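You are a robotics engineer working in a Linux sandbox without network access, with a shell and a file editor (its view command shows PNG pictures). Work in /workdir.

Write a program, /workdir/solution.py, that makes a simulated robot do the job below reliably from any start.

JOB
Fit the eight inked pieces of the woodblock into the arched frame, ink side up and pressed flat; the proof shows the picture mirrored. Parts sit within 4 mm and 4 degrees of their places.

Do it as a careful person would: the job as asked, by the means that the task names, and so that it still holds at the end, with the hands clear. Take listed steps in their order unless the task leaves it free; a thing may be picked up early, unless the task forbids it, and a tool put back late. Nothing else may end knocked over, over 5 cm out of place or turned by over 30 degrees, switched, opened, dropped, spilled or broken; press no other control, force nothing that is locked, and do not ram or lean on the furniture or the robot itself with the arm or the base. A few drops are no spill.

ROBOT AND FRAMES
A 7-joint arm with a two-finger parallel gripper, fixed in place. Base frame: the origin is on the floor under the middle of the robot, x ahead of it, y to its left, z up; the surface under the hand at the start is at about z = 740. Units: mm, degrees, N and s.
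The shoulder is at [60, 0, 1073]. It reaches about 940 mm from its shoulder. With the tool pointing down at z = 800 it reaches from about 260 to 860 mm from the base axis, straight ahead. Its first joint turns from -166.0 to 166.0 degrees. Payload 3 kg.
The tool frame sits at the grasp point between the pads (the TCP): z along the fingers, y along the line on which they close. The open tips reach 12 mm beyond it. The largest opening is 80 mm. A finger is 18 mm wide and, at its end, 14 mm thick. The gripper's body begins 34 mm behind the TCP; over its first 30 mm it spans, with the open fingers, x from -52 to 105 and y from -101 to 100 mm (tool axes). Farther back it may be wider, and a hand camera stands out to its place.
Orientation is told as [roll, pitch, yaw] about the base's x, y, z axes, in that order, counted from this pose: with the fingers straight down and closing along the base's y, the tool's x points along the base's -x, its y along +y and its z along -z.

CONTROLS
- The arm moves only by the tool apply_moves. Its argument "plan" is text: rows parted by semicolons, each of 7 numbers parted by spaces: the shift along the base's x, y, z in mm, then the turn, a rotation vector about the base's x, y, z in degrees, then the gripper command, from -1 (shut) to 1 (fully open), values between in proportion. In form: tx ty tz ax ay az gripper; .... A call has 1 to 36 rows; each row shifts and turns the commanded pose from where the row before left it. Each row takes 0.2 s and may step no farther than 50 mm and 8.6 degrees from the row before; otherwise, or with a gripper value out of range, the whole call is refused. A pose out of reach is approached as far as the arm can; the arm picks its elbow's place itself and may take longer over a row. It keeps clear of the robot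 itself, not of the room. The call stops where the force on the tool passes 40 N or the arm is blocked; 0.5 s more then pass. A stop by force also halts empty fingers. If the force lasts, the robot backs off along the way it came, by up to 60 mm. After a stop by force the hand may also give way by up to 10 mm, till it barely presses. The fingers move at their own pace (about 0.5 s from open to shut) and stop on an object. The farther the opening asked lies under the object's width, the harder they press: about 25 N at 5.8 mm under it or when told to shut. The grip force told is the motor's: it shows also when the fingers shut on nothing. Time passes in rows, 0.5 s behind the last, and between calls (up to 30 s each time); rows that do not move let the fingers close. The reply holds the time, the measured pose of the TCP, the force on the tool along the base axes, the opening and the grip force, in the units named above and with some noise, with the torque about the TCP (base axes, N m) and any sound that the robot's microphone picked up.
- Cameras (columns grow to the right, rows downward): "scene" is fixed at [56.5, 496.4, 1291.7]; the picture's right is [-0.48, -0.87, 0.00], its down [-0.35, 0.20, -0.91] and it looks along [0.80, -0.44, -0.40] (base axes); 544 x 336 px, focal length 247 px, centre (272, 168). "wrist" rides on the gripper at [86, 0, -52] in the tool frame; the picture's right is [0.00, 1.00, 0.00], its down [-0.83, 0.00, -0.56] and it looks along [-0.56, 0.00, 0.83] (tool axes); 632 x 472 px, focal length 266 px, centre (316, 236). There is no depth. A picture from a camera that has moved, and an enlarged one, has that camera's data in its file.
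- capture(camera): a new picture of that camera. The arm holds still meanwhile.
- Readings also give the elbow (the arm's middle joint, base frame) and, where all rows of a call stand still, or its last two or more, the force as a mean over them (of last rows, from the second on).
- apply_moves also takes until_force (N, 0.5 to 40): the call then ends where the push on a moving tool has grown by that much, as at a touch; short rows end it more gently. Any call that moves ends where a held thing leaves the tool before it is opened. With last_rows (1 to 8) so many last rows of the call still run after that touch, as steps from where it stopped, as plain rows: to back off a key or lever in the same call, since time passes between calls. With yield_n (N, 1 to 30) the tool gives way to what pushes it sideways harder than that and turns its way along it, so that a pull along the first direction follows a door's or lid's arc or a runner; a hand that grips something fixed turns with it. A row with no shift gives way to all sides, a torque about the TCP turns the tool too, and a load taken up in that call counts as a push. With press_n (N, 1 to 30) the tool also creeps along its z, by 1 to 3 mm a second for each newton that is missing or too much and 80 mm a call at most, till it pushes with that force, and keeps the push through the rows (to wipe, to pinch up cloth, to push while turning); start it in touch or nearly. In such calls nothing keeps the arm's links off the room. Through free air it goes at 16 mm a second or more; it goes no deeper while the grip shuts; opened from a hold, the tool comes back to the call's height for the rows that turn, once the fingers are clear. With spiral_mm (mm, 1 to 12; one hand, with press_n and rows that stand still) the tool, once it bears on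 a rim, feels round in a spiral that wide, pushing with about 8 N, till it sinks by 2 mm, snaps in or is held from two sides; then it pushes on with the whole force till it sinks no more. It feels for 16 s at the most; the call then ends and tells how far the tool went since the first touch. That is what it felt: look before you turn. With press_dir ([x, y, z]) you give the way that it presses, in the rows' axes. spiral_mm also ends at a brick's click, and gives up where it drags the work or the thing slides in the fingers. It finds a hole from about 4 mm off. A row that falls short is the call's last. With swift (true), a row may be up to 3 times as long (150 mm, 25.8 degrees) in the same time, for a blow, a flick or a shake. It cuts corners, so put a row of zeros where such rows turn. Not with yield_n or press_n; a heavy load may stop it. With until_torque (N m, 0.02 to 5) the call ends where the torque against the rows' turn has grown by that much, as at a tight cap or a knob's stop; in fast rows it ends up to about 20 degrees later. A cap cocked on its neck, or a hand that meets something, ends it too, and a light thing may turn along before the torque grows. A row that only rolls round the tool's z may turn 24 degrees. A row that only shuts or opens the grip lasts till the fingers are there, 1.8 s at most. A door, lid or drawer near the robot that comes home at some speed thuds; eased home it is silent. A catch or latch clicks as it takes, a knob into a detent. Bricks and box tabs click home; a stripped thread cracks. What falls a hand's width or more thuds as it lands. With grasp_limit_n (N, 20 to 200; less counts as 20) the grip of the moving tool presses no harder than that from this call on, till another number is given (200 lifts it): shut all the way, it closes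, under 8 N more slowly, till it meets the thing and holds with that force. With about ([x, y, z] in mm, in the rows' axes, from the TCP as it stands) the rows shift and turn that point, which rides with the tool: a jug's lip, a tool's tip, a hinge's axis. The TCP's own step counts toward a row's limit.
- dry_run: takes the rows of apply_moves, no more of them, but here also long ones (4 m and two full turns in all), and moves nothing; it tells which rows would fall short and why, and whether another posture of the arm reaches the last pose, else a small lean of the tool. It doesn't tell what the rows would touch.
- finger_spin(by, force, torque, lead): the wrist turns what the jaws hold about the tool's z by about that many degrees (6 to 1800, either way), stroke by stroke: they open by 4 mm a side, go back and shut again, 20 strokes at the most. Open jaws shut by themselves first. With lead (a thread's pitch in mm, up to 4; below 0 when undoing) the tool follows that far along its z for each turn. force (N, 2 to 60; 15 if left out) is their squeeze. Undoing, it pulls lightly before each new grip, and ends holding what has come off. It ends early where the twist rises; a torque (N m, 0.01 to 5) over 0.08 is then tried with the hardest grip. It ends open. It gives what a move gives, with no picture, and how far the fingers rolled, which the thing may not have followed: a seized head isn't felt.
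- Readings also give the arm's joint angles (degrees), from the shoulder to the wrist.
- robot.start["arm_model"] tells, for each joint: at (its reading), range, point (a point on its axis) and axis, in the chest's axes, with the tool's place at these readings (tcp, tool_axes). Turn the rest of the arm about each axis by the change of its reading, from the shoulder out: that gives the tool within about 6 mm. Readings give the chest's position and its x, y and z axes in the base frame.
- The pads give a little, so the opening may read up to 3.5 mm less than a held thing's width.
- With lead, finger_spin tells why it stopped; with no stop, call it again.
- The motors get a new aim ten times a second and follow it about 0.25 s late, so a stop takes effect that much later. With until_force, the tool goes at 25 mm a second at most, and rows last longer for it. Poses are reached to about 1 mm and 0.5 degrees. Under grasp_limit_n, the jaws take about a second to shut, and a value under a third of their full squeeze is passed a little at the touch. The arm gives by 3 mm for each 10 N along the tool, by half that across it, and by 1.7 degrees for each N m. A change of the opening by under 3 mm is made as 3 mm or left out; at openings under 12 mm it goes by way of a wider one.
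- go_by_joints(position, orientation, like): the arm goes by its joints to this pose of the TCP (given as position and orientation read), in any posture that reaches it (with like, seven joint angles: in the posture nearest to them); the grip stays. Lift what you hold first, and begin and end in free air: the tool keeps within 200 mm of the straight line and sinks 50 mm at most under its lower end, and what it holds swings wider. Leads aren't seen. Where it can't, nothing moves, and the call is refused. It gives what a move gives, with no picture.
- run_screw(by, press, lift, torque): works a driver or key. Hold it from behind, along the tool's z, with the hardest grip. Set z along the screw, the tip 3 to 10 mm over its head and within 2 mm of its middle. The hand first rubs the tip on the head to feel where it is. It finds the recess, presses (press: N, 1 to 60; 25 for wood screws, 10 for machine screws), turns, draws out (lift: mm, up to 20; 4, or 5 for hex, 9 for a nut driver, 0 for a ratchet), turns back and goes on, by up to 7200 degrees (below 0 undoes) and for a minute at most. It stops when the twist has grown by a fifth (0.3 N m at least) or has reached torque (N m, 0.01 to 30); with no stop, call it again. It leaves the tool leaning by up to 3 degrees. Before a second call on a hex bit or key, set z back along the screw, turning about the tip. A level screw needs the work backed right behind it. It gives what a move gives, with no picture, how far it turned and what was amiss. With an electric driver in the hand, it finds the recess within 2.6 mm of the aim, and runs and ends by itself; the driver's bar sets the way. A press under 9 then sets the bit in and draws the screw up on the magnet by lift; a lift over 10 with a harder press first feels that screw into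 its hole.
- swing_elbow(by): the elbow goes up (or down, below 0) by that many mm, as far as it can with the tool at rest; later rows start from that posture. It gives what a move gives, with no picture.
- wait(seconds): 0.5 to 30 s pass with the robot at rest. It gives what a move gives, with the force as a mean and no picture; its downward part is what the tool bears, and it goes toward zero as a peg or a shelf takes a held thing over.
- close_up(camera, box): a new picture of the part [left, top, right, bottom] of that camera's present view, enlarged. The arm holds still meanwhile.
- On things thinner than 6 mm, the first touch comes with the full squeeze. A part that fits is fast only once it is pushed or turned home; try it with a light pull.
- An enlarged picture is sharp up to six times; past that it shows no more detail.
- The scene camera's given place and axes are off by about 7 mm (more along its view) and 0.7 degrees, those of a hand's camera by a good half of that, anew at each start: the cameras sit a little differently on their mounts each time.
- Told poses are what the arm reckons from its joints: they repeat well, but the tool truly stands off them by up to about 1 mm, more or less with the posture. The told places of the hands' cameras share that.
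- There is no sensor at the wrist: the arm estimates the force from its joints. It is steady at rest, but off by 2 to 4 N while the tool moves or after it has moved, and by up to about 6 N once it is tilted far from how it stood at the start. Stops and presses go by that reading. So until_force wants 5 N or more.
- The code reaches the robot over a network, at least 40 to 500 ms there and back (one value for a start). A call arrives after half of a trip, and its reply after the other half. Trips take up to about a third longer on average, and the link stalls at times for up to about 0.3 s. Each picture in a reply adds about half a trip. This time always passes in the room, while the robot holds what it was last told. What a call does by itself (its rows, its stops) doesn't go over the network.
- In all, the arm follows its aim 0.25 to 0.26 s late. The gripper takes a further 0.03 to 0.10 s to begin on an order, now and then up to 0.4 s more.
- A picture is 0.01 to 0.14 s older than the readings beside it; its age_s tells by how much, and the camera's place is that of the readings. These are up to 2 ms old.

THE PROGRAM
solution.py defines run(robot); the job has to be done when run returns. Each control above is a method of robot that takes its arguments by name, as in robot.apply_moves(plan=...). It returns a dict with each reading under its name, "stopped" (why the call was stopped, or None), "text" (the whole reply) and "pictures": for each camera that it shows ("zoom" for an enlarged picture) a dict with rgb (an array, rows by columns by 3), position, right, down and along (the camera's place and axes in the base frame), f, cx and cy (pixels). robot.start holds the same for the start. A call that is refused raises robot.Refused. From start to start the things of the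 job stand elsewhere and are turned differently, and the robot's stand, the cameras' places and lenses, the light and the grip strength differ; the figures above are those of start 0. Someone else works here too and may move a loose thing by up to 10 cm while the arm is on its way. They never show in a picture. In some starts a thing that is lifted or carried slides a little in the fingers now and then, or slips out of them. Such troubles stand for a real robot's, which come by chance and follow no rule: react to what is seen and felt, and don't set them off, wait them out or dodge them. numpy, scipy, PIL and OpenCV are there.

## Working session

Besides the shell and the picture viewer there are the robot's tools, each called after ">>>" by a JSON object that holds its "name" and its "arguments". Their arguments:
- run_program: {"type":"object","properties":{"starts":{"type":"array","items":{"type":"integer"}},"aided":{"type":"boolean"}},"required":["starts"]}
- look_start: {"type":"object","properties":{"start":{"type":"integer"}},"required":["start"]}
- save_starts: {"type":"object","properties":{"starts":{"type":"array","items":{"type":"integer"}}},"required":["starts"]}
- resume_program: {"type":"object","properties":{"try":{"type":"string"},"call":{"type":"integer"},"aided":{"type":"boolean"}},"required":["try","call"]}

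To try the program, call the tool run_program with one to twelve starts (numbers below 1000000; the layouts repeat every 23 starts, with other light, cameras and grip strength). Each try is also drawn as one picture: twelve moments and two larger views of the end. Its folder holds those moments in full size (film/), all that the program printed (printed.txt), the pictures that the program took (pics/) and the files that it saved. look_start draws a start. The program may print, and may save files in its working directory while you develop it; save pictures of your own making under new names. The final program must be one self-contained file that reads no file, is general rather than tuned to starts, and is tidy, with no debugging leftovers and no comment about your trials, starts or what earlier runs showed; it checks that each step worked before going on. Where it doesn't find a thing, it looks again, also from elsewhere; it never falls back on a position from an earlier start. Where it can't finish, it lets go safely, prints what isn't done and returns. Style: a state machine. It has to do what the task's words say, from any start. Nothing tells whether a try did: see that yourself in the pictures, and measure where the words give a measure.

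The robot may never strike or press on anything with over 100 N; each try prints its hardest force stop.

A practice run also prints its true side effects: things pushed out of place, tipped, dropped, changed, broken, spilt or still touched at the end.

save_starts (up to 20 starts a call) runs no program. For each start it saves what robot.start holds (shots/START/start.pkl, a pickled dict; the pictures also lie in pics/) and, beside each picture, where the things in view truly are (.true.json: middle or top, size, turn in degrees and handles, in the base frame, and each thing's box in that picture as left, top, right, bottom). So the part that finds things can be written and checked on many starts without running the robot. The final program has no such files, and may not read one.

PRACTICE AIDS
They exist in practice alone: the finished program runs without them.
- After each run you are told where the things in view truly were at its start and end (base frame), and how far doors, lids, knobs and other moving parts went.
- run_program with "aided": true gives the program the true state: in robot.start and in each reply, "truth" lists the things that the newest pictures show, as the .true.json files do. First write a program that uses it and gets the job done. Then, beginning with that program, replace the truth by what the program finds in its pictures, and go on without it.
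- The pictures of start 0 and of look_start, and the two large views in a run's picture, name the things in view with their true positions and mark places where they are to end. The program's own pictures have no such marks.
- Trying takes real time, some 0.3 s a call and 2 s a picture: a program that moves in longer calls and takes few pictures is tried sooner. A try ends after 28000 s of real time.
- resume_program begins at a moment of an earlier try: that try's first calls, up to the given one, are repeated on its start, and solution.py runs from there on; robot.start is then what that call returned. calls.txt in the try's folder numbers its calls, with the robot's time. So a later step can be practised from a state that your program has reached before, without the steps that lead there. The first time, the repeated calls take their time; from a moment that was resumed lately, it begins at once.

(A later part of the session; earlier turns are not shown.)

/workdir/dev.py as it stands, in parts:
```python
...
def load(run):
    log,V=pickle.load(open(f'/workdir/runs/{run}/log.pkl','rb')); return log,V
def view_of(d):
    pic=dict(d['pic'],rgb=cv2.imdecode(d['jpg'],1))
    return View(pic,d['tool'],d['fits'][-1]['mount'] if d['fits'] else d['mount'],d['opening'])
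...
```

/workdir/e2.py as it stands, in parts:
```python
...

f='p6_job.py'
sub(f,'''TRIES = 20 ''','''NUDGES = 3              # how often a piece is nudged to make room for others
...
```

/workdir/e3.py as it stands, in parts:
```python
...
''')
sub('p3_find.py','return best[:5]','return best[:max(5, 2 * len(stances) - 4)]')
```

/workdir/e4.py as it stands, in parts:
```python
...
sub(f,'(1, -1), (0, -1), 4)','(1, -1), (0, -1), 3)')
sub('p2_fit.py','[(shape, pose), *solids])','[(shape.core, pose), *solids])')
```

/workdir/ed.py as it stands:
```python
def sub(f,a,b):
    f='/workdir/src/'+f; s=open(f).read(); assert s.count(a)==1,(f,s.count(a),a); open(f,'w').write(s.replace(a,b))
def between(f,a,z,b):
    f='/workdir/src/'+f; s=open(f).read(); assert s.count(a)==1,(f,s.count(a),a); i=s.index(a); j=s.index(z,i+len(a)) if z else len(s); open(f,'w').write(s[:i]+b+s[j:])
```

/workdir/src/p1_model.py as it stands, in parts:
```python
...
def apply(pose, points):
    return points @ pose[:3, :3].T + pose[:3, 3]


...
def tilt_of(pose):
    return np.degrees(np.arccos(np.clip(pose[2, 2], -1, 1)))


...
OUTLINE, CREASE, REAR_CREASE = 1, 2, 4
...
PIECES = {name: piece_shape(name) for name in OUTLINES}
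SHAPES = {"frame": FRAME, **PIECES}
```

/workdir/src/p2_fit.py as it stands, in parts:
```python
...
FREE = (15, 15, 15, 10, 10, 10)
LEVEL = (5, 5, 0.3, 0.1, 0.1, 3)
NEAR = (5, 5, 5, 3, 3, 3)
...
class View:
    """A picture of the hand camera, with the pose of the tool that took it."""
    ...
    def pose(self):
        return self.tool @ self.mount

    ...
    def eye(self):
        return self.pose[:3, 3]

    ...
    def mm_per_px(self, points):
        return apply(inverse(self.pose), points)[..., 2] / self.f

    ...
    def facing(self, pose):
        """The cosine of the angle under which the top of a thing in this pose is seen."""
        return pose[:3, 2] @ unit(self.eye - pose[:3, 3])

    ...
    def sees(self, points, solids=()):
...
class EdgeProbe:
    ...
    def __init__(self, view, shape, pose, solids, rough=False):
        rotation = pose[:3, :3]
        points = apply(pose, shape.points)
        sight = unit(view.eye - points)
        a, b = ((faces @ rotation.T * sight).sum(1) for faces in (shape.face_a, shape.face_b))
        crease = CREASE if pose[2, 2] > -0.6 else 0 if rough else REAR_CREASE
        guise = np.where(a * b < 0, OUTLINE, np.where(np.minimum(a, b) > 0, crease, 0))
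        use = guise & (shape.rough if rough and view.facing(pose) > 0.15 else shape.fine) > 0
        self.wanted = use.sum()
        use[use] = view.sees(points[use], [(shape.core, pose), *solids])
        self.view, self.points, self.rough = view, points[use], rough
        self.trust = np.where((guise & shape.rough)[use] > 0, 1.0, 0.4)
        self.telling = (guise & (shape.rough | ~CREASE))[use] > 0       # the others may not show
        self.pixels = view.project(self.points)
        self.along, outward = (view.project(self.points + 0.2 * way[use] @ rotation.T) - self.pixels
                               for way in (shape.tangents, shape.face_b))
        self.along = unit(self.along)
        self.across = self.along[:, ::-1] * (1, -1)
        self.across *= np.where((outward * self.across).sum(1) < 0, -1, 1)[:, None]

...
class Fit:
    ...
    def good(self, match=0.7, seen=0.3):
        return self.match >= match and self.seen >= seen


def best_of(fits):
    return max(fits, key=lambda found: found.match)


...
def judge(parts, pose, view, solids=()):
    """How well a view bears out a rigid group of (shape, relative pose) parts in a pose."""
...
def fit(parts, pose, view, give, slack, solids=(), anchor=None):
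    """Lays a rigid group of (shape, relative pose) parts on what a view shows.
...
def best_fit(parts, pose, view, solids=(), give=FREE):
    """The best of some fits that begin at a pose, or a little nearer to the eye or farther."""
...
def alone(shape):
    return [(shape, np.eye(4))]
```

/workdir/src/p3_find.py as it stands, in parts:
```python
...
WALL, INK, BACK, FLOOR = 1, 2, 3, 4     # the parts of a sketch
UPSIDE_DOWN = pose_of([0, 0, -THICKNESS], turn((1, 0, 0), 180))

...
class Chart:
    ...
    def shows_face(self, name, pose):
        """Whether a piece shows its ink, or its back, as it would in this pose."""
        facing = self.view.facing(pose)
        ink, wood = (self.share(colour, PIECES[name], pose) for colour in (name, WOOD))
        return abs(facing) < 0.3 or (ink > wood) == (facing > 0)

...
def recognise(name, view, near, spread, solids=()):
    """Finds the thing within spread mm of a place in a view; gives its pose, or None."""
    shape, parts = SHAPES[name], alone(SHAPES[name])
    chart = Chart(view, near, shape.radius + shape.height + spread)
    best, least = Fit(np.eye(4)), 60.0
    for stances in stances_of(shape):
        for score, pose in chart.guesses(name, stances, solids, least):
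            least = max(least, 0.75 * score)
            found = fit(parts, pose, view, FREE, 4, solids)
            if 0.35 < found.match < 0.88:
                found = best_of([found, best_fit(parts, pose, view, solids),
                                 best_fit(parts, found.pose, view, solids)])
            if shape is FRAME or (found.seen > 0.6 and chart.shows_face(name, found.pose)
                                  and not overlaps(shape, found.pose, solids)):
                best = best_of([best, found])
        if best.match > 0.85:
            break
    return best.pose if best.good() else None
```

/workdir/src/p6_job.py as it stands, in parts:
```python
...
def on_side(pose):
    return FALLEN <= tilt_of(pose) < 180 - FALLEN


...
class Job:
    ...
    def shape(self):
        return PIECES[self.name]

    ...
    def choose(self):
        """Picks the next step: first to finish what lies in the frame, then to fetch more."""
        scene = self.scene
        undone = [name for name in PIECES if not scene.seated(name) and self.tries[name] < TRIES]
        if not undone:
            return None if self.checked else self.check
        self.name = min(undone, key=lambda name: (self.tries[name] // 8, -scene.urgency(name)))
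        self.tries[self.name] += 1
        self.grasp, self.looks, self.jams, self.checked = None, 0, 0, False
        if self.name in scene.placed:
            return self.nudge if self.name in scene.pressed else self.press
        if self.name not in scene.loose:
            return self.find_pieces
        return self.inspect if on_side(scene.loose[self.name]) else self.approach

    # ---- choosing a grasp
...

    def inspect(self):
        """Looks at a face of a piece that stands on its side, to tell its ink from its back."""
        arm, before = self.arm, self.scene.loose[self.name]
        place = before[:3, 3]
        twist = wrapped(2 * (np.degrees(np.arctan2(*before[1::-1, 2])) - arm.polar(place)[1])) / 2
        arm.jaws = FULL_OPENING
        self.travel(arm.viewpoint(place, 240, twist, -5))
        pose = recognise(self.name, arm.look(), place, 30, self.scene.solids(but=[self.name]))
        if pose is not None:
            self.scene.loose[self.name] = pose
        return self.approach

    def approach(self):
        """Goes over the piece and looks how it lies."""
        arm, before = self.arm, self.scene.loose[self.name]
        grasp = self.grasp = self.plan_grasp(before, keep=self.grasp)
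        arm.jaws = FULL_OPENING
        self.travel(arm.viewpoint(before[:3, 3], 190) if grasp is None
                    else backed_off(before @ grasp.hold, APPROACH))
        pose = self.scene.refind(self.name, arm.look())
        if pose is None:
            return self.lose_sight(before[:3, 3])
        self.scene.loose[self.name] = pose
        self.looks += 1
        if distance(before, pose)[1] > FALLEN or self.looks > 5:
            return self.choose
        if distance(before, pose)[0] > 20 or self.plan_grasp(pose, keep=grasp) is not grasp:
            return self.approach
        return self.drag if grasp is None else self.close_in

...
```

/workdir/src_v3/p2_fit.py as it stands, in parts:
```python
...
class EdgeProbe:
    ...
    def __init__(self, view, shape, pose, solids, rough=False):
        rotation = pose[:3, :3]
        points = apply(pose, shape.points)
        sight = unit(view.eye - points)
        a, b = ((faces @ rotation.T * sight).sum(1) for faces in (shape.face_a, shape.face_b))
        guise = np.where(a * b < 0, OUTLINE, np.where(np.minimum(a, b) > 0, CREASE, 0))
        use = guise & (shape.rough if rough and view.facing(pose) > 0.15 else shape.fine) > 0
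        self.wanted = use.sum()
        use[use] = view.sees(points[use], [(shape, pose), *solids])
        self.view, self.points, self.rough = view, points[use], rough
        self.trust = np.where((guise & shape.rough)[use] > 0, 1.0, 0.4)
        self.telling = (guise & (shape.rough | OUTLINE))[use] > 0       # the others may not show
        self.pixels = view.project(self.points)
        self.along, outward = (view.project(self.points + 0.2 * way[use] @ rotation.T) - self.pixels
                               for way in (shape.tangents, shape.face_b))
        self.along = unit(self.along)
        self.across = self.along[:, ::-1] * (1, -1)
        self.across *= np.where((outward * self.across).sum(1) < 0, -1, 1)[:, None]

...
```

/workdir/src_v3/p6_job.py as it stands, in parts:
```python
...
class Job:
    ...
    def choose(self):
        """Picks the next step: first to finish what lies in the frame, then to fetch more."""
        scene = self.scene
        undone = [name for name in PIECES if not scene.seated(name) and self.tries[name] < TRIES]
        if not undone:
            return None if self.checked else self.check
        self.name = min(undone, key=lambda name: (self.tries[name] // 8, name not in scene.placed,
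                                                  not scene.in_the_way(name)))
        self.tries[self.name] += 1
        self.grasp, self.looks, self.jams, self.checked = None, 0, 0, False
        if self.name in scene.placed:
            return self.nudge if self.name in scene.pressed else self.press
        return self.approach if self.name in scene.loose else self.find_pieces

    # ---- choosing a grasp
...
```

View /workdir/v/a.png

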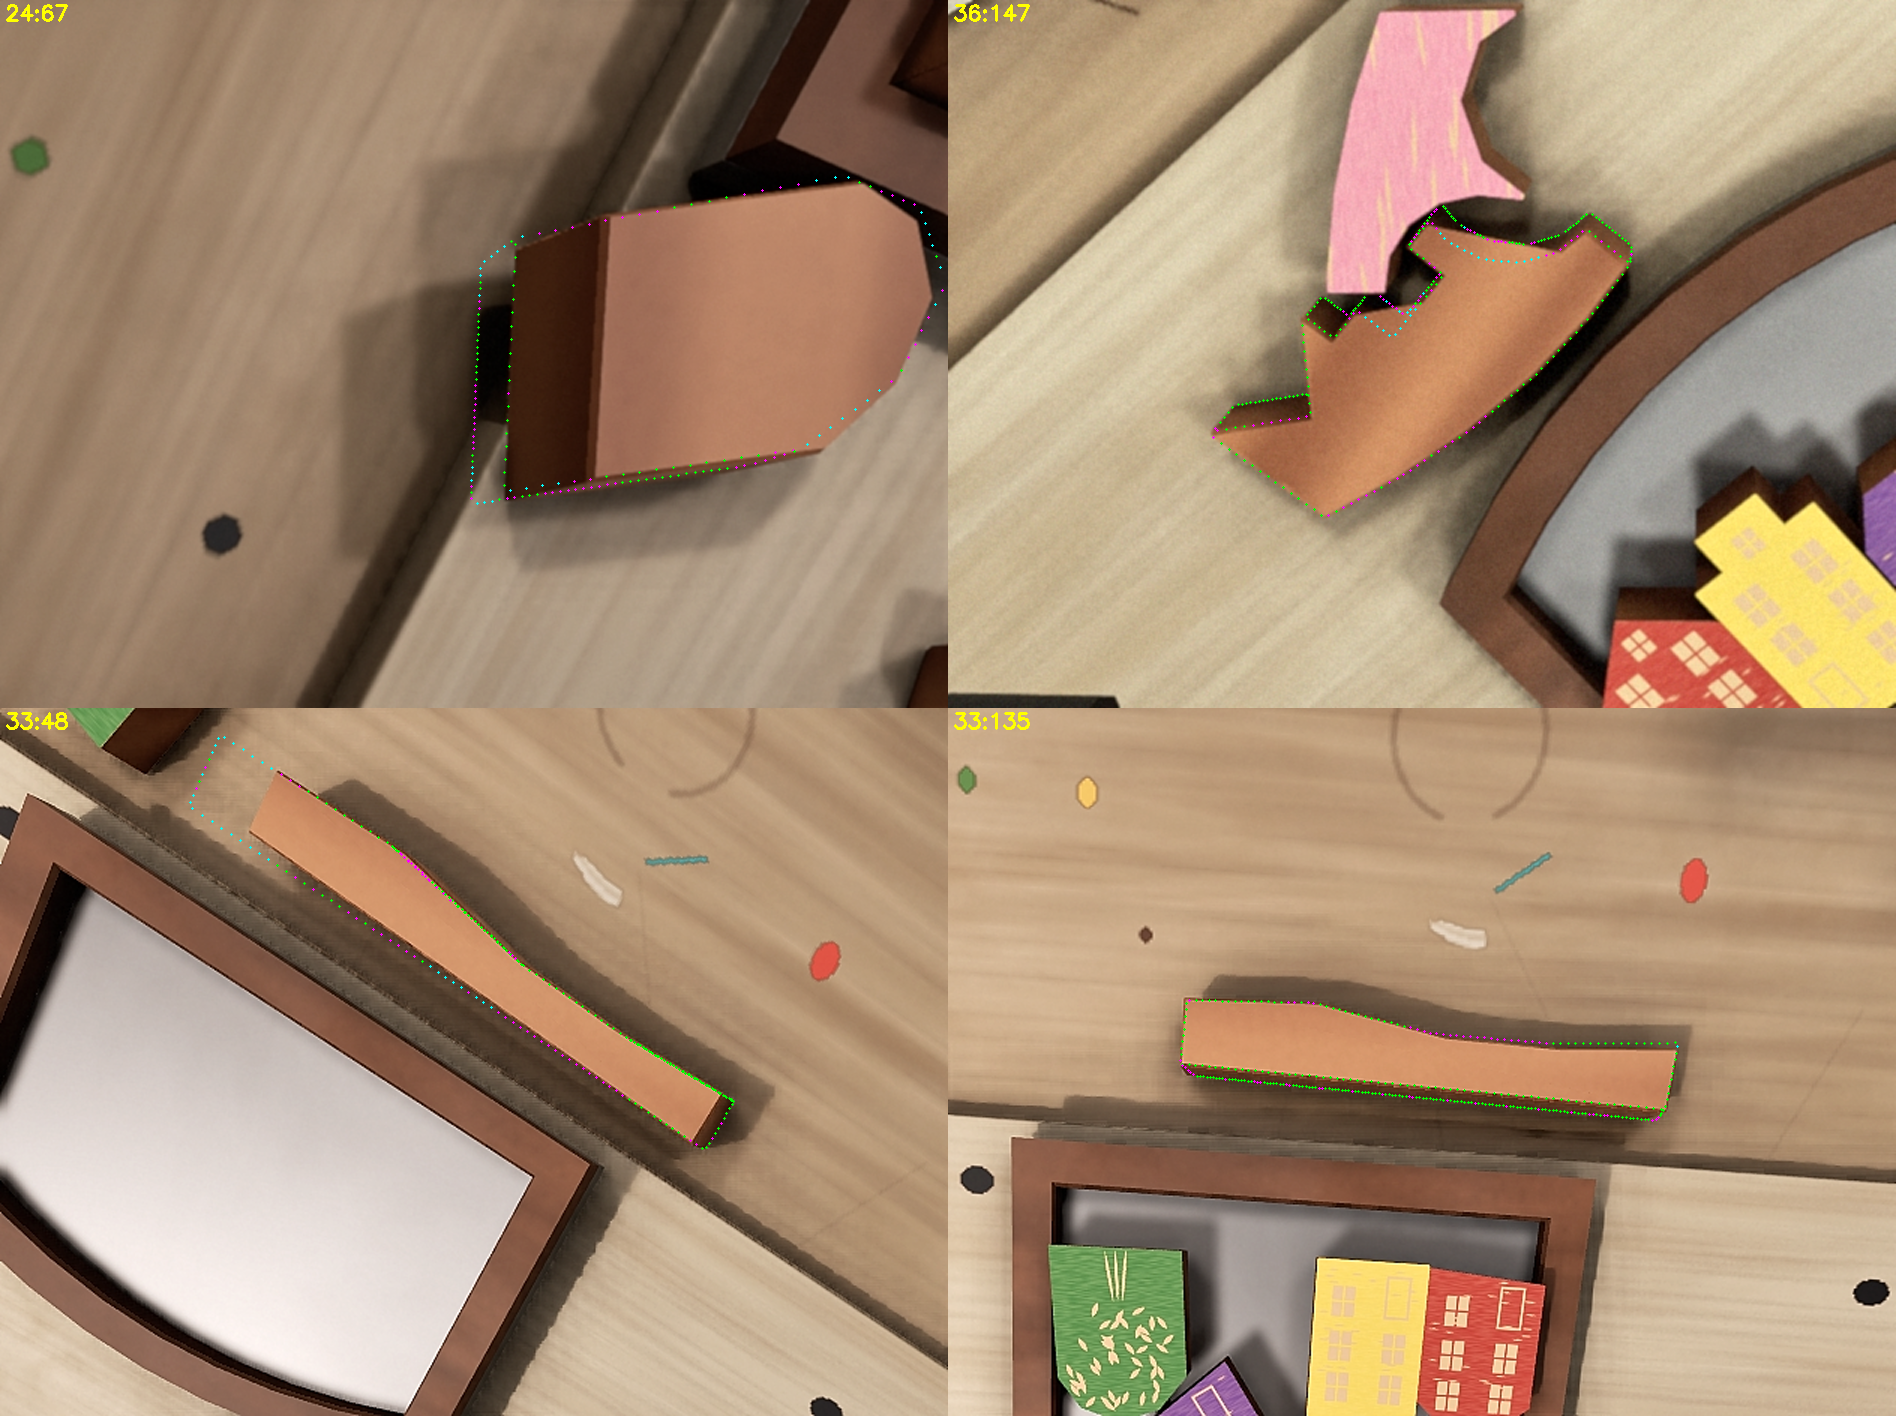

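```bash
cd /workdir; cat > e5.py <<'E'
from ed import *
sub('p2_fit.py','(guise & (shape.rough | ~CREASE))','(guise & (shape.rough | OUTLINE))')
sub('p3_find.py','''        """Whether a piece shows its ink, or its back, as it would in this pose."""''','''        """Whether a piece plainly shows its ink, or its back, as it would in this pose."""''')
sub('p3_find.py','return abs(facing) < 0.3 or (ink','return abs(facing) > 0.25 and (ink')
f='p6_job.py'
between(f,'    def inspect(self)','    def approach(','')
sub(f,'''        if self.name not in scene.loose:
            return self.find_pieces
        return self.inspect if on_side(scene.loose[self.name]) else self.approach
''','''        return self.approach if self.name in scene.loose else self.find_pieces
''')
E
python e5.py; cat > mkfallen.py <<'E'
from dev import *
# test set of views that show a fallen piece
out=[]
for run in sorted(sum([glob.glob('runs/%s_start*'%r) for r in sys.argv[1:]],[])):
    log,V=load(run[5:]); cnt={}
    for i,d in enumerate(V):
        sol=d['recs'][0]['solids'] if d['recs'] else d['fits'][0]['solids'] if d['fits'] else None
        if not sol or sol[0][0]!='frame': continue
        for k,t in d['truth'].items():
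            if 'piece' not in k or t['tilt']<45: continue
            v=View(dict(d['pic'],rgb=np.zeros((472,632,3))),d['tool'],d['mount'],d['opening']); name=k[:-6]; sh=PIECES[name]; c=np.array(t['centre'])
            ring=c+sh.radius*.85*np.array([[np.cos(a),np.sin(a),0] for a in np.arange(0,6.2,.5)])
            if v.sees(ring).mean()<(.9 if name!='street' else .6) or v.mm_per_px(c)>.9: continue
            key=(name,tuple(np.round(c/30)),round(t['tilt']/15),d['pic']['f']>300)
            cnt[key]=cnt.get(key,0)+1
            if cnt[key]>2: continue
            out.append((run[5:]+':%d'%i,name,t,{k:d[k] for k in('jpg','pic','tool','mount','opening')}|{'fits':[]},[s for s in sol if s[0]!=name]))
pickle.dump(out,open('fallen.pkl','wb')); print(len(out))
E
python mkfallen.py 011 012 013; cat > t41.py <<'E'
from dev import *
from multiprocessing import Pool
T=pickle.load(open('fallen.pkl','rb'))
def one(j):
    a,name,t,d,sol=T[j]; v=view_of(d); sh=PIECES[name]; c=(sh.outline.min(0)+sh.outline.max(0))/2; sol=[(SHAPES[k],q) for k,q in sol]
    ray=np.array(t['centre'])-v.eye; near=v.eye+ray*(768-v.eye[2])/ray[2]+(5,-4,0)
    p=recognise(name,v,near,25,sol); z='z' if d['pic']['f']>300 else 'n'
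    if p is None: return 'none','%d%s %s t%d'%(j,z,name[:4],t['tilt'])
    e=np.linalg.norm(apply(p,np.r_[c,-11])-t['centre']); dt=tilt_of(p)-t['tilt']
    return 'ok' if abs(dt)<8 and e<12 else 'bad','%d%s %s t%d>%.0f e%.0f m%.2f'%(j,z,name[:4],t['tilt'],tilt_of(p),e,judge(alone(sh),p,v,sol).match)
if __name__=='__main__':
    with Pool(2) as P: R=P.map(one,range(len(T)),1)
    print('ok',sum(k=='ok' for k,_ in R),'of',len(R),'weak',' | '.join(s for k,s in R if k=='ok' and float(s[-4:])<.8))
    for kk in('none','bad'): print(kk,' | '.join(s for k,s in R if k==kk))
E
time python t41.py
```

```text
161
ok 134 of 161 weak 15z tree t180>177 e9 m0.76 | 21n tree t156>158 e2 m0.75 | 50z sun t180>180 e2 m0.79 | 147n tree t180>176 e4 m0.78 | 156z day  t180>179 e1 m0.70 | 158n day  t180>180 e1 m0.76
none 6z stre t90 | 25n tree t142 | 29n tree t170 | 56n tree t180 | 73n tree t90 | 74n tree t90 | 127n sun t90 | 128n sun t90 | 150n stre t180 | 155z day  t180 | 160n sun t90
bad 0z stre t90>165 e11 m0.75 | 1n stre t90>172 e33 m0.83 | 2n stre t90>166 e46 m0.80 | 3z stre t90>164 e23 m0.75 | 4n stre t90>176 e18 m0.81 | 5n stre t90>162 e44 m0.81 | 7n stre t90>175 e17 m0.77 | 8n stre t90>166 e13 m0.73 | 57n tree t180>171 e12 m0.73 | 75z stre t90>176 e30 m0.75 | 76n stre t90>172 e34 m0.83 | 77n stre t90>170 e11 m0.83 | 84z stre t180>176 e13 m0.93 | 149n stre t180>141 e8 m0.80 | 151z stre t180>174 e40 m0.89 | 154n stre t180>170 e1 m0.75
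real	6m32.695s
user	12m55.250s
sys	0m0.556s
```

```bash
cd /workdir; cat > e6.py <<'E'
from ed import *
f='p3_find.py'
sub(f,'''        """Whether a piece plainly shows its ink, or its back, as it would in this pose."""''','''        """Whether a piece shows its ink, or its back, as it would in this pose."""''')
sub(f,'return abs(facing) > 0.25 and (ink','return abs(facing) < EDGE_ON or (ink')
sub(f,'UPSIDE_DOWN = ','EDGE_ON = 0.25          # seen more flatly than this, ink cannot be told from back\nUPSIDE_DOWN = ')
sub(f,'return best.pose if best.good() else None','return best.pose if best.good() and abs(view.facing(best.pose)) > EDGE_ON else None')
sub(f,'''            if 0.35 < found.match < 0.88:
                found = best_of([found, best_fit(parts, pose, view, solids),
                                 best_fit(parts, found.pose, view, solids)])
''','''            if 0.35 < found.match < 0.88:
                steady = fit(parts, pose, view, RESTING, 4, solids)
                found = best_of([found, *(best_fit(parts, start, view, solids)
                                          for start in (pose, best_of([found, steady]).pose))])
''')
sub('p2_fit.py','LEVEL = (','RESTING = (15, 15, 15, 0.3, 0.3, 10)\nLEVEL = (')
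E
python e6.py; time python t41.py
```

```text
ok 135 of 161 weak 15z tree t180>177 e9 m0.76 | 21n tree t156>158 e2 m0.75 | 50z sun t180>180 e2 m0.79 | 147n tree t180>176 e4 m0.78 | 156z day  t180>179 e1 m0.70 | 158n day  t180>180 e1 m0.76
none 0z stre t90 | 1n stre t90 | 2n stre t90 | 3z stre t90 | 4n stre t90 | 5n stre t90 | 6z stre t90 | 7n stre t90 | 8n stre t90 | 29n tree t170 | 56n tree t180 | 73n tree t90 | 74n tree t90 | 75z stre t90 | 76n stre t90 | 77n stre t90 | 127n sun t90 | 128n sun t90 | 150n stre t180 | 155z day  t180 | 160n sun t90
bad 57n tree t180>171 e12 m0.73 | 84z stre t180>176 e13 m0.93 | 149n stre t180>141 e8 m0.80 | 151z stre t180>174 e40 m0.89 | 154n stre t180>164 e12 m0.75
real	6m10.355s
user	12m10.362s
sys	0m0.550s
```

```bash
cd /workdir && ls && wc -l src/* && cat build.py && cat test_drop.py
```

```text
all.pkl
base.py
build.py
cal.pkl
cal12.pkl
design.py
dev.py
e1.py
e2.py
e3.py
e4.py
e5.py
e6.py
ed.py
ev.py
fallen.pkl
mkfallen.py
pics
poses.pkl
runs
shots
show_truth.py
solution.py
src
src_v1
src_v2
src_v3
start0
street_mean.npy
t1.py
t10.py
t11.py
t12.py
t13.py
t14.py
t15.py
t16.py
t17.py
t18.py
t19.py
t2.py
t20.py
t21.py
t22.py
t23.py
t24.py
t25.py
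t26.py
t27.py
t28.py
t29.py
t3.py
t30.py
t31.py
t32.py
t33.py
t34.py
t35.py
t36.py
t37.py
t38.py
t39.py
t4.py
t40.py
t41.py
t5.py
t6.py
t7.py
t8.py
t9.py
test_drop.py
v
vw.py
vz.py
  271 src/p1_model.py
  268 src/p2_fit.py
  188 src/p3_find.py
  141 src/p4_arm.py
  152 src/p5_grasp.py
  683 src/p6_job.py
   83 src/z_debug.py
 1786 total
import glob,sys
src=''.join(open(f).read().rstrip('\n')+'\n\n\n' for f in sorted(glob.glob('/workdir/src/p[1-9]_*.py'))).rstrip('\n')+'\n'
if 'final' not in sys.argv:
    src+="STATES_DEBUG='find_frame feel_floor calibrate find_pieces choose approach close_in take carry align lower let_go check press recover nudge drag put_back set_aside push_over inspect'.split()\n"+open('/workdir/src/z_debug.py').read()
    for a in sys.argv[1:]: src+='\n'+open(a).read()
open('/workdir/solution.py','w').write(src); compile(src,'s','exec'); print(len(src.splitlines()),'lines')
# practice only: let some pieces fall on purpose, to exercise the recovery
def _main(job):
    rng=np.random.default_rng(int(abs(job.arm.mount[:3,3]).sum()*1000+job.arm.tool[0,3]*7+np.asarray(job.arm.robot.start['pictures']['wrist']['rgb']).sum())%2**31)
    todo=set(rng.choice(list(PIECES),3,replace=False)); carry=job.carry
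    def dropper():
        if job.name not in todo: return carry()
        todo.discard(job.name); arm=job.arm
        goal=job.tool_for((HOVER+10)*UP); goal[:2,3]+=rng.normal(0,25,2)
        a=rng.uniform(.55,1); goal[:2,3]=a*goal[:2,3]+(1-a)*arm.tool[:2,3]; goal[2,3]+=rng.uniform(0,25)
        lean=rng.choice([0,25,45]); d=turn(UP,rng.uniform(0,360))[:,0]
        job.travel(goal); 
        g2=shifted(stepped(goal,np.r_[0,0,0,d*lean]),UP*lean*1.2)
        if arm.reaches(g2): arm.follow(g2)
        _say('DROP',job.name,_f(arm.tool[:3,3]),lean); _EV.append('DROP:'+job.name[:4])
        arm.set_jaws(80); arm.follow(goal@np.eye(4) if False else shifted(arm.tool,30*UP))
        return job.recover
    dropper.__name__='carry'
    job.carry=dropper
    job.run()
```

```bash
cd /workdir && cat src/p6_job.py | head -520
```

```text
# --------------------------------------------------------------------- the job

WORK_LEVEL = 770.0      # about where things are first looked for
APPROACH = 70.0         # the first look before a grasp is taken from this far back,
LAST_LOOK = 18.0        # and the last from this far
HOVER = THICKNESS + 5   # a piece is lined up this far over its place
ENTERED = THICKNESS - 6     # from here down, its neighbours' walls guide it
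RELEASE = 9.0           # the jaws open by this much to let it go
FALLEN = 45.0           # a piece that leans more than this is not taken by its walls
LIGHT, FIRM = 7.0, 18.0     # the forces of a touch and of a press
NUDGES = 3              # how often a piece is nudged to make room for others
TRIES = 20              # how many steps may be begun for one piece
SEARCHES = 8            # how often the frame may be looked for

# Lookouts as (radius, bearing from the frame's, twist of the hand).
LOOKOUTS = [*((600, bearing, 0) for bearing in (-30, 30, 0, -60, 60)),
            *((620, bearing, 150) for bearing in (40, 0, -40)),
            *((500, bearing, 70) for bearing in (-80, -40, 0, 40, 80))]


def miss_of(shape, pose, target):
    """How far a shape's outline lies beside that of a target pose, and how far above or below."""
    corners = at_height(shape.outline, 0)
    off = apply(pose, corners) - apply(target, corners)
    return np.linalg.norm(off[:, :2], axis=1).max(), abs(off[:, 2]).max()


def on_side(pose):
    return FALLEN <= tilt_of(pose) < 180 - FALLEN


def hand_eye(sightings, frame):
    """The camera's mount and the frame's level pose that make (view, fit) pairs agree.

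    The frame keeps its height. Gives both, and the mean disagreement that is left.
    """
    corners, mount = at_height(FRAME.outline, 0), sightings[0][0].mount
    seen = [apply(inverse(view.pose) @ found.pose, corners) for view, found in sightings]

    def poses(x):
        return mount @ stepped(np.eye(4), x[:6]), stepped(frame, np.r_[x[6:8], 0, 0, 0, x[8]])

    def misses(x):
        camera, place = poses(x)
        return np.ravel([apply(view.tool @ camera, points) - apply(place, corners)
                         for (view, _), points in zip(sightings, seen)])

    solution = optimize.least_squares(misses, np.zeros(9), loss="soft_l1", f_scale=0.4)
    return *poses(solution.x), abs(solution.fun).mean()


def press_points(shape):
    """Where to press a piece: its middle and, if it is long, near both ends."""
    spread, axes = np.linalg.eigh(moments_of(shape.outline)[2])
    grid = np.mgrid[-100:100:2, -50:50:2].reshape(2, -1).T
    grid = grid[signed_distance(shape.outline, grid) < -8]
    aims = np.outer([0, -1.2, 1.2] if shape.radius > 55 else [0], np.sqrt(spread[1]) * axes[:, 1])
    return at_height([grid[np.linalg.norm(grid - aim, axis=1).argmin()] for aim in aims], 0)


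class Scene:
    """What is known of the frame and the pieces."""

    def __init__(self, frame):
        self.frame = frame
        self.loose = {}         # the poses of the pieces that lie about
        self.placed = {}        # the poses of those at their places, in the frame's axes
        self.pressed = set()    # the placed ones that have been felt to lie flat
        self.nudges = Counter()

    @property
    def rim(self):
        return self.frame[2, 3]

    @property
    def board(self):
        return self.rim - FRAME_HEIGHT

    def home(self, name):
        return self.frame @ PIECES[name].home

    def pose(self, name):
        return self.frame @ self.placed[name] if name in self.placed else self.loose[name]

    def offset(self, name):
        return miss_of(PIECES[name], self.pose(name), self.home(name))[0]

    def missing(self):
        return [name for name in PIECES if name not in self.loose and name not in self.placed]

    def gap(self, name, pose, others):
        """How far a piece in a pose lies from other (name, pose) pieces, in plan; 1.5 at most."""
        outline = apply(pose, at_height(along_outline(PIECES[name].outline, 3)[0], 0))
        return min([1.5] + [PIECES[other].plan_distance(apply(inverse(at), outline)[:, :2]).min()
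                            for other, at in others if other != name])

    def seated(self, name):
        """Whether a piece is in, and leaves room for those that are to come."""
        to_come = [(other, self.home(other)) for other in PIECES if other not in self.placed]
        return (name in self.pressed and self.offset(name) < 3.3
                and (self.nudges[name] >= NUDGES or self.gap(name, self.pose(name), to_come) > -0.6))

    def entry(self, name):
        """The shift from a piece's place at which it best passes those that are in."""
        others = [(other, self.pose(other)) for other in self.placed]

        def merit(shift):
            pose = shifted(self.home(name), shift)
            return self.gap(name, pose, others) - 0.15 * np.linalg.norm(shift)

        return max(np.mgrid[-1.5:2:0.5, -1.5:2:0.5, :1].reshape(3, -1).T, key=merit)

    def urgency(self, name):
        """First come the placed pieces that nothing lies on, then the loose ones in the frame."""
        if name in self.placed:
            over = apply(self.pose(name), press_points(PIECES[name]) + 17 * UP)
            return 3 if room_for(over, self.solids(but=self.placed)) > 15 else 1
        if name in self.loose:
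            corners = apply(inverse(self.frame) @ self.loose[name], PIECES[name].corners)
            return 2 * (signed_distance(FRAME.hole, corners[:, :2]).min() < 5)
        return 0

    def forget(self, name):
        self.loose.pop(name, None)
        self.placed.pop(name, None)
        self.pressed.discard(name)

    def note(self, name, pose):
        """Takes a piece's pose as that of a placed or of a loose one."""
        self.forget(name)
        beside, above = miss_of(PIECES[name], pose, self.home(name))
        if beside < 4 and above < 14 or beside < 10 and above < 3:
            self.placed[name] = inverse(self.frame) @ pose
        else:
            self.loose[name] = pose

    def solids(self, but=()):
        return [(FRAME, self.frame)] + [(PIECES[name], self.pose(name))
                                        for name in (*self.placed, *self.loose) if name not in but]

    def refit_frame(self, view, along_with=(), held=()):
        """Brings the frame's pose up to date from a view; tells whether the view shows it.

        Some placed pieces may be fitted along with it, as one rigid group.
        """
        parts = alone(FRAME) + [(PIECES[name], pose) for name, pose in self.placed.items()
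                                if name in along_with]
        found = fit(parts, self.frame, view, LEVEL, 3, [*self.solids(but=along_with)[1:], *held])
        if found.good(0.55, 0.1):
            self.frame = levelled(found.pose, self.rim)
        return found.good(0.55, 0.1)

    def refind(self, name, view):
        """A piece's pose in a view, where it was last seen or near there; None if it is gone."""
        before, others = self.pose(name), self.solids(but=[name])
        found = best_fit(alone(PIECES[name]), before, view, others)
        if found.good(0.8):
            return found.pose
        pose = recognise(name, view, before[:3, 3], 40, others)
        return found.pose if pose is None and found.good() else pose

    def remeasure(self, name, view):
        """Brings a placed piece up to date; one that was felt to lie flat is hardly doubted."""
        shape, top, others = PIECES[name], self.home(name)[2, 3], self.solids(but=[name])
        before = levelled(self.pose(name), top)
        if judge(alone(shape), before, view, others).seen < 0.65:
            return
        flat = best_fit(alone(shape), before, view, others, LEVEL)
        inked = Chart(view, before[:3, 3], shape.radius + 40).share(name, shape, flat.pose) > 0.3
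        if inked and flat.good(0.4 if name in self.pressed else 0.75):
            self.placed[name] = inverse(self.frame) @ levelled(flat.pose, top)
        elif not (inked and name in self.pressed):
            pose = self.refind(name, view)
            if pose is not None:
                self.note(name, pose)
            elif not inked:
                self.forget(name)


class Job:
    """The state machine. Each state is a method that returns the next one, or None to end."""

    def __init__(self, robot):
        self.arm = Arm(robot)
        self.scene = Scene(pose_of(self.arm.place_at(560, 0, WORK_LEVEL)))
        pinches = {name: pinches_of(shape) for name, shape in PIECES.items()}
        self.grasps = {name: grasps_of(pinches[name]) for name in PIECES}
        self.back_grasps = {name: back_grasps_of(PIECES[name], pinches[name]) for name in PIECES}
        self.tries = dict.fromkeys(PIECES, 0)
        self.presses = dict.fromkeys(PIECES, 0)
        self.calibrated = self.checked = False
        self.searches = self.looks = self.jams = 0
        self.name = self.grasp = None
        self.held = None        # the pose of the piece in the fingers, in the tool's axes
        self.origin = None      # the pose in which that piece lay
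        self.hint = None        # where to begin looking for missing pieces

    def run(self):
        state = self.find_frame
        for _ in range(1000):
            try:
                state = state()
            except Interrupted as reason:
                print(f"A move ended early: {reason}")
                state = self.recover
            if state is None:
                break
        self.finish()

    @property
    def shape(self):
        return PIECES[self.name]

    @property
    def home(self):
        return self.scene.home(self.name)

    def held_solids(self):
        return [] if self.held is None else [(self.shape, self.arm.tool @ self.held)]

    # ---- moves that several states use

    def travel(self, goal):
        """Takes the tool to a pose, over everything that is known and no higher than that."""
        top = max(self.scene.rim + 15, *(heights_of(*solid).max() for solid in self.scene.solids()))
        points = np.vstack([PALM_POINTS, (0, 0, FINGER_TIP + 10)])
        if self.held is not None:
            points = np.vstack([points, apply(self.held, self.shape.corners)])
        hang = max(-(points @ tool[2, :3]).min() for tool in (self.arm.tool, goal))
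        self.arm.travel(goal, top + 12 + hang)

    def touch(self, place, over=THICKNESS + 2, under=5.0):
        """Feels for a place with the shut fingers, from over it to under it; tells if they bear."""
        arm = self.arm
        arm.jaws = 0.0
        self.travel(pose_of(place + (FINGER_TIP + over) * UP, hand_rotation(arm.polar(place)[1])))
        return arm.feel(-(over + under) * UP, LIGHT) > 1

    def lookouts(self, first):
        """Goes from lookout to lookout, the first over a place; yields a chart from each."""
        arm, middle = self.arm, self.arm.polar(self.scene.frame[:3, 3])[1]
        radius, bearing = arm.polar(first)
        for radius, offset, twist in [(min(radius, 640), bearing - middle, 0), *LOOKOUTS]:
            place = arm.place_at(radius, np.clip(middle + offset, -120, 120), self.scene.rim - 4)
            self.travel(arm.viewpoint(place, 400 if self.held is None else 300, twist, 20))
            yield Chart(arm.look(), place, 520)

    # ---- states: finding the frame and the pieces

    def find_frame(self):
        scene = self.scene
        self.searches += 1
        for chart in self.lookouts(scene.frame[:3, 3]) if self.searches <= SEARCHES else ():
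            for _, guess in chart.guesses("frame", [np.eye(4)])[:1]:
                inside = [(PIECES[name], levelled(guess, scene.rim) @ pose)
                          for name, pose in scene.placed.items()]
                pose = recognise("frame", chart.view, guess[:3, 3], 20, inside + self.held_solids())
                if pose is None or tilt_of(pose) > 6:
                    continue
                scene.frame = levelled(pose, scene.rim if self.calibrated else pose[2, 3])
                if not self.calibrated:
                    return self.feel_floor
                return self.check if self.held is None else self.carry
        print("The frame was not found.")
        return None

    def feel_floor(self):
        """Learns the frame's height by touch."""
        frame = self.scene.frame
        touched = self.touch(frame[:3, 3] - POCKET_DEPTH * UP, over=30, under=30)
        floor = self.arm.tool[2, 3] - FINGER_TIP
        self.arm.rise(40)
        self.arm.jaws = FULL_OPENING
        if not touched:
            return self.find_frame
        self.scene.frame = levelled(frame, floor + POCKET_DEPTH)
        return self.calibrate

    def calibrate(self):
        """Learns how the camera sits on the hand, from views all round the frame."""
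        frame, mount, error, views = self.scene.frame, self.arm.mount, np.inf, []
        for twist, pitch in ((0, 34), (-75, 0), (90, 0), (170, 0)):
            self.travel(self.arm.viewpoint(frame[:3, 3], 230, twist, pitch))
            views.append(self.arm.look())
        for slack in (12, 5, 2):
            fits = [fit(alone(FRAME), frame, view, FREE, slack) for view in views]
            sightings = [(view, found) for view, found in zip(views, fits) if found.good()]
            if len(sightings) >= 3:
                mount, frame, error = hand_eye(sightings, frame)
                for view in views:
                    view.mount = mount
        if error > 0.6:
            return self.find_frame
        self.scene.frame, self.arm.mount, self.calibrated = frame, mount, True
        return self.find_pieces

    def find_pieces(self):
        scene, hint, self.hint = self.scene, self.hint, None
        self.arm.jaws = FULL_OPENING
        for count, chart in enumerate(self.lookouts(scene.frame[:3, 3] if hint is None else hint)):
            for name in scene.missing():
                self.spot(name, chart, name)
            for name in scene.missing():
                if count > 2 or name == self.name:
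                    self.spot(name, chart, WOOD)
            if not scene.missing():
                break
        for name in scene.missing():
            self.tries[name] += TRIES // 2
        return self.check if scene.placed else self.choose

    def spot(self, name, chart, colour):
        """Looks closer at a chart's patches of a colour, till one of them is the piece."""
        shape, known = PIECES[name], self.scene.solids()
        places = chart.patches(colour, shape, known)
        for place in [place for place in places if 230 < self.arm.polar(place)[0] < 940][:3]:
            view = self.arm.look_closer(chart.view, place, shape.radius + 35)
            pose = recognise(name, view, place, 25, known)
            if pose is not None and -35 < pose[2, 3] - self.scene.rim < 70:
                return self.scene.note(name, pose)

    def lose_sight(self, place):
        """Goes on to look for all loose pieces anew, first at a place."""
        self.scene.loose.clear()
        self.hint = place
        return self.find_pieces

    def choose(self):
        """Picks the next step: first to finish what lies in the frame, then to fetch more."""
        scene = self.scene
        undone = [name for name in PIECES if not scene.seated(name) and self.tries[name] < TRIES]
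        if not undone:
            return None if self.checked else self.check
        self.name = min(undone, key=lambda name: (self.tries[name] // 8, -scene.urgency(name)))
        self.tries[self.name] += 1
        self.grasp, self.looks, self.jams, self.checked = None, 0, 0, False
        if self.name in scene.placed:
            return self.nudge if self.name in scene.pressed else self.press
        return self.approach if self.name in scene.loose else self.find_pieces

    # ---- choosing a grasp

    def drop_of(self, tool, opening):
        """How far over this pose the tool must stay for the fingers to clear the block."""
        points, drop = apply(tool, finger_points(opening)), 0.0
        for solid, pose in self.scene.solids(but=[self.name, *self.scene.loose]):
            local = apply(inverse(pose), points)
            over = solid.plan_distance(local[:, :2]) < 1.5
            drop = max(drop, (0.8 - local[over, 2]).max(initial=0))
        return drop

    def placing_cost(self, hold, width):
        """What speaks against putting the piece in with this hold; infinite if it can't be."""
        tool = self.home @ hold
        headroom = apply(tool, PALM_POINTS)[:, 2].min() - self.home[2, 3]
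        if not self.arm.reaches(shifted(tool, HOVER * UP)) or headroom < HEADROOM:
            return np.inf
        return 0.1 * max(0, 25 - headroom) + 0.15 * self.drop_of(tool, width + 8)

    def taking_cost(self, grasp, piece):
        """What speaks against taking the piece like this; infinite if it can't be."""
        tool = piece @ grasp.hold
        if not (self.arm.reaches(tool) and self.arm.reaches(backed_off(tool, APPROACH))):
            return np.inf
        fingers, palm = apply(tool, finger_points(grasp.opening)), apply(tool, PALM_POINTS)
        ground = min(self.scene.board, heights_of(self.shape, piece).min())
        headroom = palm[:, 2].min() - self.scene.board
        if fingers[:, 2].min() < ground + 2 or headroom < HEADROOM:
            return np.inf
        solids = [*self.scene.solids(but=[self.name]), (self.shape, piece)]
        room = min(room_for(fingers, solids), room_for(palm, solids) - 4)
        if room < 1.5:
            return np.inf
        return 0.7 * max(0, 5 - room) + 0.1 * max(0, 25 - headroom)

    def plan_grasp(self, piece, keep=None):
        """The best grasp for the piece in a pose, or None; one may be kept if it will do."""
        grasps, upright = self.grasps[self.name], tilt_of(piece) < FALLEN
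        if on_side(piece):
            grasps = face_grasps_of(self.shape, piece)
        elif not upright:
            grasps = self.back_grasps[self.name]

        def cost_of(grasp):
            cost = grasp.cost + self.taking_cost(grasp, piece)
            if upright and cost < np.inf:
                cost += self.placing_cost(grasp.hold, grasp.width)
            return cost

        best, least = None, np.inf
        if keep is not None and cost_of(keep) < np.inf:
            best, least = keep, cost_of(keep) - 2
        for grasp in sorted(grasps, key=lambda grasp: grasp.cost):
            if grasp.cost >= least:
                break
            cost = cost_of(grasp)
            if cost < least:
                best, least = grasp, cost
        return best

    # ---- states: picking up

    def approach(self):
        """Goes over the piece and looks how it lies."""
        arm, before = self.arm, self.scene.loose[self.name]
        grasp = self.grasp = self.plan_grasp(before, keep=self.grasp)
        arm.jaws = FULL_OPENING
        self.travel(arm.viewpoint(before[:3, 3], 190) if grasp is None
                    else backed_off(before @ grasp.hold, APPROACH))
        pose = self.scene.refind(self.name, arm.look())
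        if pose is None:
            return self.lose_sight(before[:3, 3])
        self.scene.loose[self.name] = pose
        self.looks += 1
        if distance(before, pose)[1] > FALLEN or self.looks > 5:
            return self.choose
        if distance(before, pose)[0] > 20 or self.plan_grasp(pose, keep=grasp) is not grasp:
            return self.approach
        return self.drag if grasp is None else self.close_in

    def close_in(self):
        """Brings the open fingers just over the piece, and looks whether it is still there."""
        arm, before = self.arm, self.scene.loose[self.name]
        goal, others = backed_off(before @ self.grasp.hold, LAST_LOOK), self.scene.solids([self.name])
        arm.jaws = self.grasp.opening
        arm.settle(goal)
        found = best_fit(alone(self.shape), before, arm.look(), others, NEAR)
        if max(distance(arm.tool, goal)) > 2.5:
            self.grasp.cost += 5
        elif found.good(0.6, 0.15) and miss_of(self.shape, found.pose, before)[0] < 3:
            return self.take
        arm.follow(backed_off(arm.tool, APPROACH - LAST_LOOK))
        return self.approach

    def take(self):
        arm, grasp = self.arm, self.grasp
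        self.origin = self.scene.loose.pop(self.name)
        if arm.feel(LAST_LOOK * arm.tool[:3, 2], force=8, pace=2) < 3.5:
            arm.set_jaws(0)
            if abs(arm.opening + 1 - grasp.width) < 4:
                self.held = inverse(grasp.hold)
                self.presses[self.name] = self.scene.nudges[self.name] = 0
                arm.rise(30)
                return self.carry if tilt_of(self.origin) < FALLEN else self.set_aside
            arm.set_jaws(grasp.opening)
        grasp.cost += 2
        arm.follow(backed_off(arm.tool, APPROACH))
        return self.lose_sight(self.origin[:3, 3])

    # ---- states: putting in

    def refit_held(self, view):
        """Measures how the piece lies in the fingers; tells whether it can be put in like that."""
        found = best_fit(alone(self.shape), view.tool @ self.held, view, give=NEAR)
        if found.good(0.78):
            self.held = inverse(view.tool) @ found.pose
            return self.placing_cost(inverse(self.held), self.arm.opening) < np.inf
        return False

    def tool_for(self, shift):
        """The tool's pose that holds the piece this far from its place."""
        return shifted(self.home, shift) @ inverse(self.held)

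    def carry(self):
        if not self.refit_held(self.arm.look()):
            return self.put_back
        self.travel(self.tool_for((HOVER + 10) * UP))
        self.looks = 0
        return self.align

    def align(self):
        """Measures piece and block in one picture, and brings the piece over its gap."""
        view = self.arm.look()
        self.looks += 1
        if not self.refit_held(view) or self.looks > 8:
            return self.put_back
        if not self.scene.refit_frame(view, self.scene.pressed, self.held_solids()):
            return self.find_frame
        shift = self.scene.entry(self.name) + HOVER * UP
        beside, above = miss_of(self.shape, view.tool @ self.held, shifted(self.home, shift))
        if above < 2 and beside < 0.4 + 0.2 * self.looks:
            return self.lower
        self.arm.settle(self.tool_for(shift))
        return self.align

    def lower(self):
        """Lets the piece in among the others, then toward its place while the fingers have room."""
        arm, start = self.arm, self.arm.tool
        drop = self.drop_of(self.tool_for(0), arm.opening + RELEASE)
        for goal in (shifted(start, (ENTERED - HOVER) * UP), self.tool_for(drop * UP)):
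            if all(arm.feel((goal - arm.tool)[:3, 3], force) > 2.5 for force in (LIGHT, 2 * LIGHT)):
                self.jams += 1
                self.looks = 0
                self.scene.nudges.clear()
                arm.rise(start[2, 3] - arm.tool[2, 3], pace=8)
                return self.align if self.jams < 3 else self.put_back
        return self.let_go

    def let_go(self):
        arm = self.arm
        arm.set_jaws(arm.opening + RELEASE)
        self.held = None
        self.scene.note(self.name, self.home)
        arm.rise(25, pace=10)
        return self.check

    def check(self):
        """Looks at the whole block and measures the pieces that have been put in."""
        arm, scene = self.arm, self.scene
        arm.jaws = FULL_OPENING
        self.travel(arm.viewpoint(scene.frame[:3, 3], 190))
        view = arm.look()
        if not scene.refit_frame(view):
            return self.find_frame
        for name in reversed(list(scene.placed)):
            scene.remeasure(name, view)
        self.checked = True
        return self.choose

    def press(self):
```

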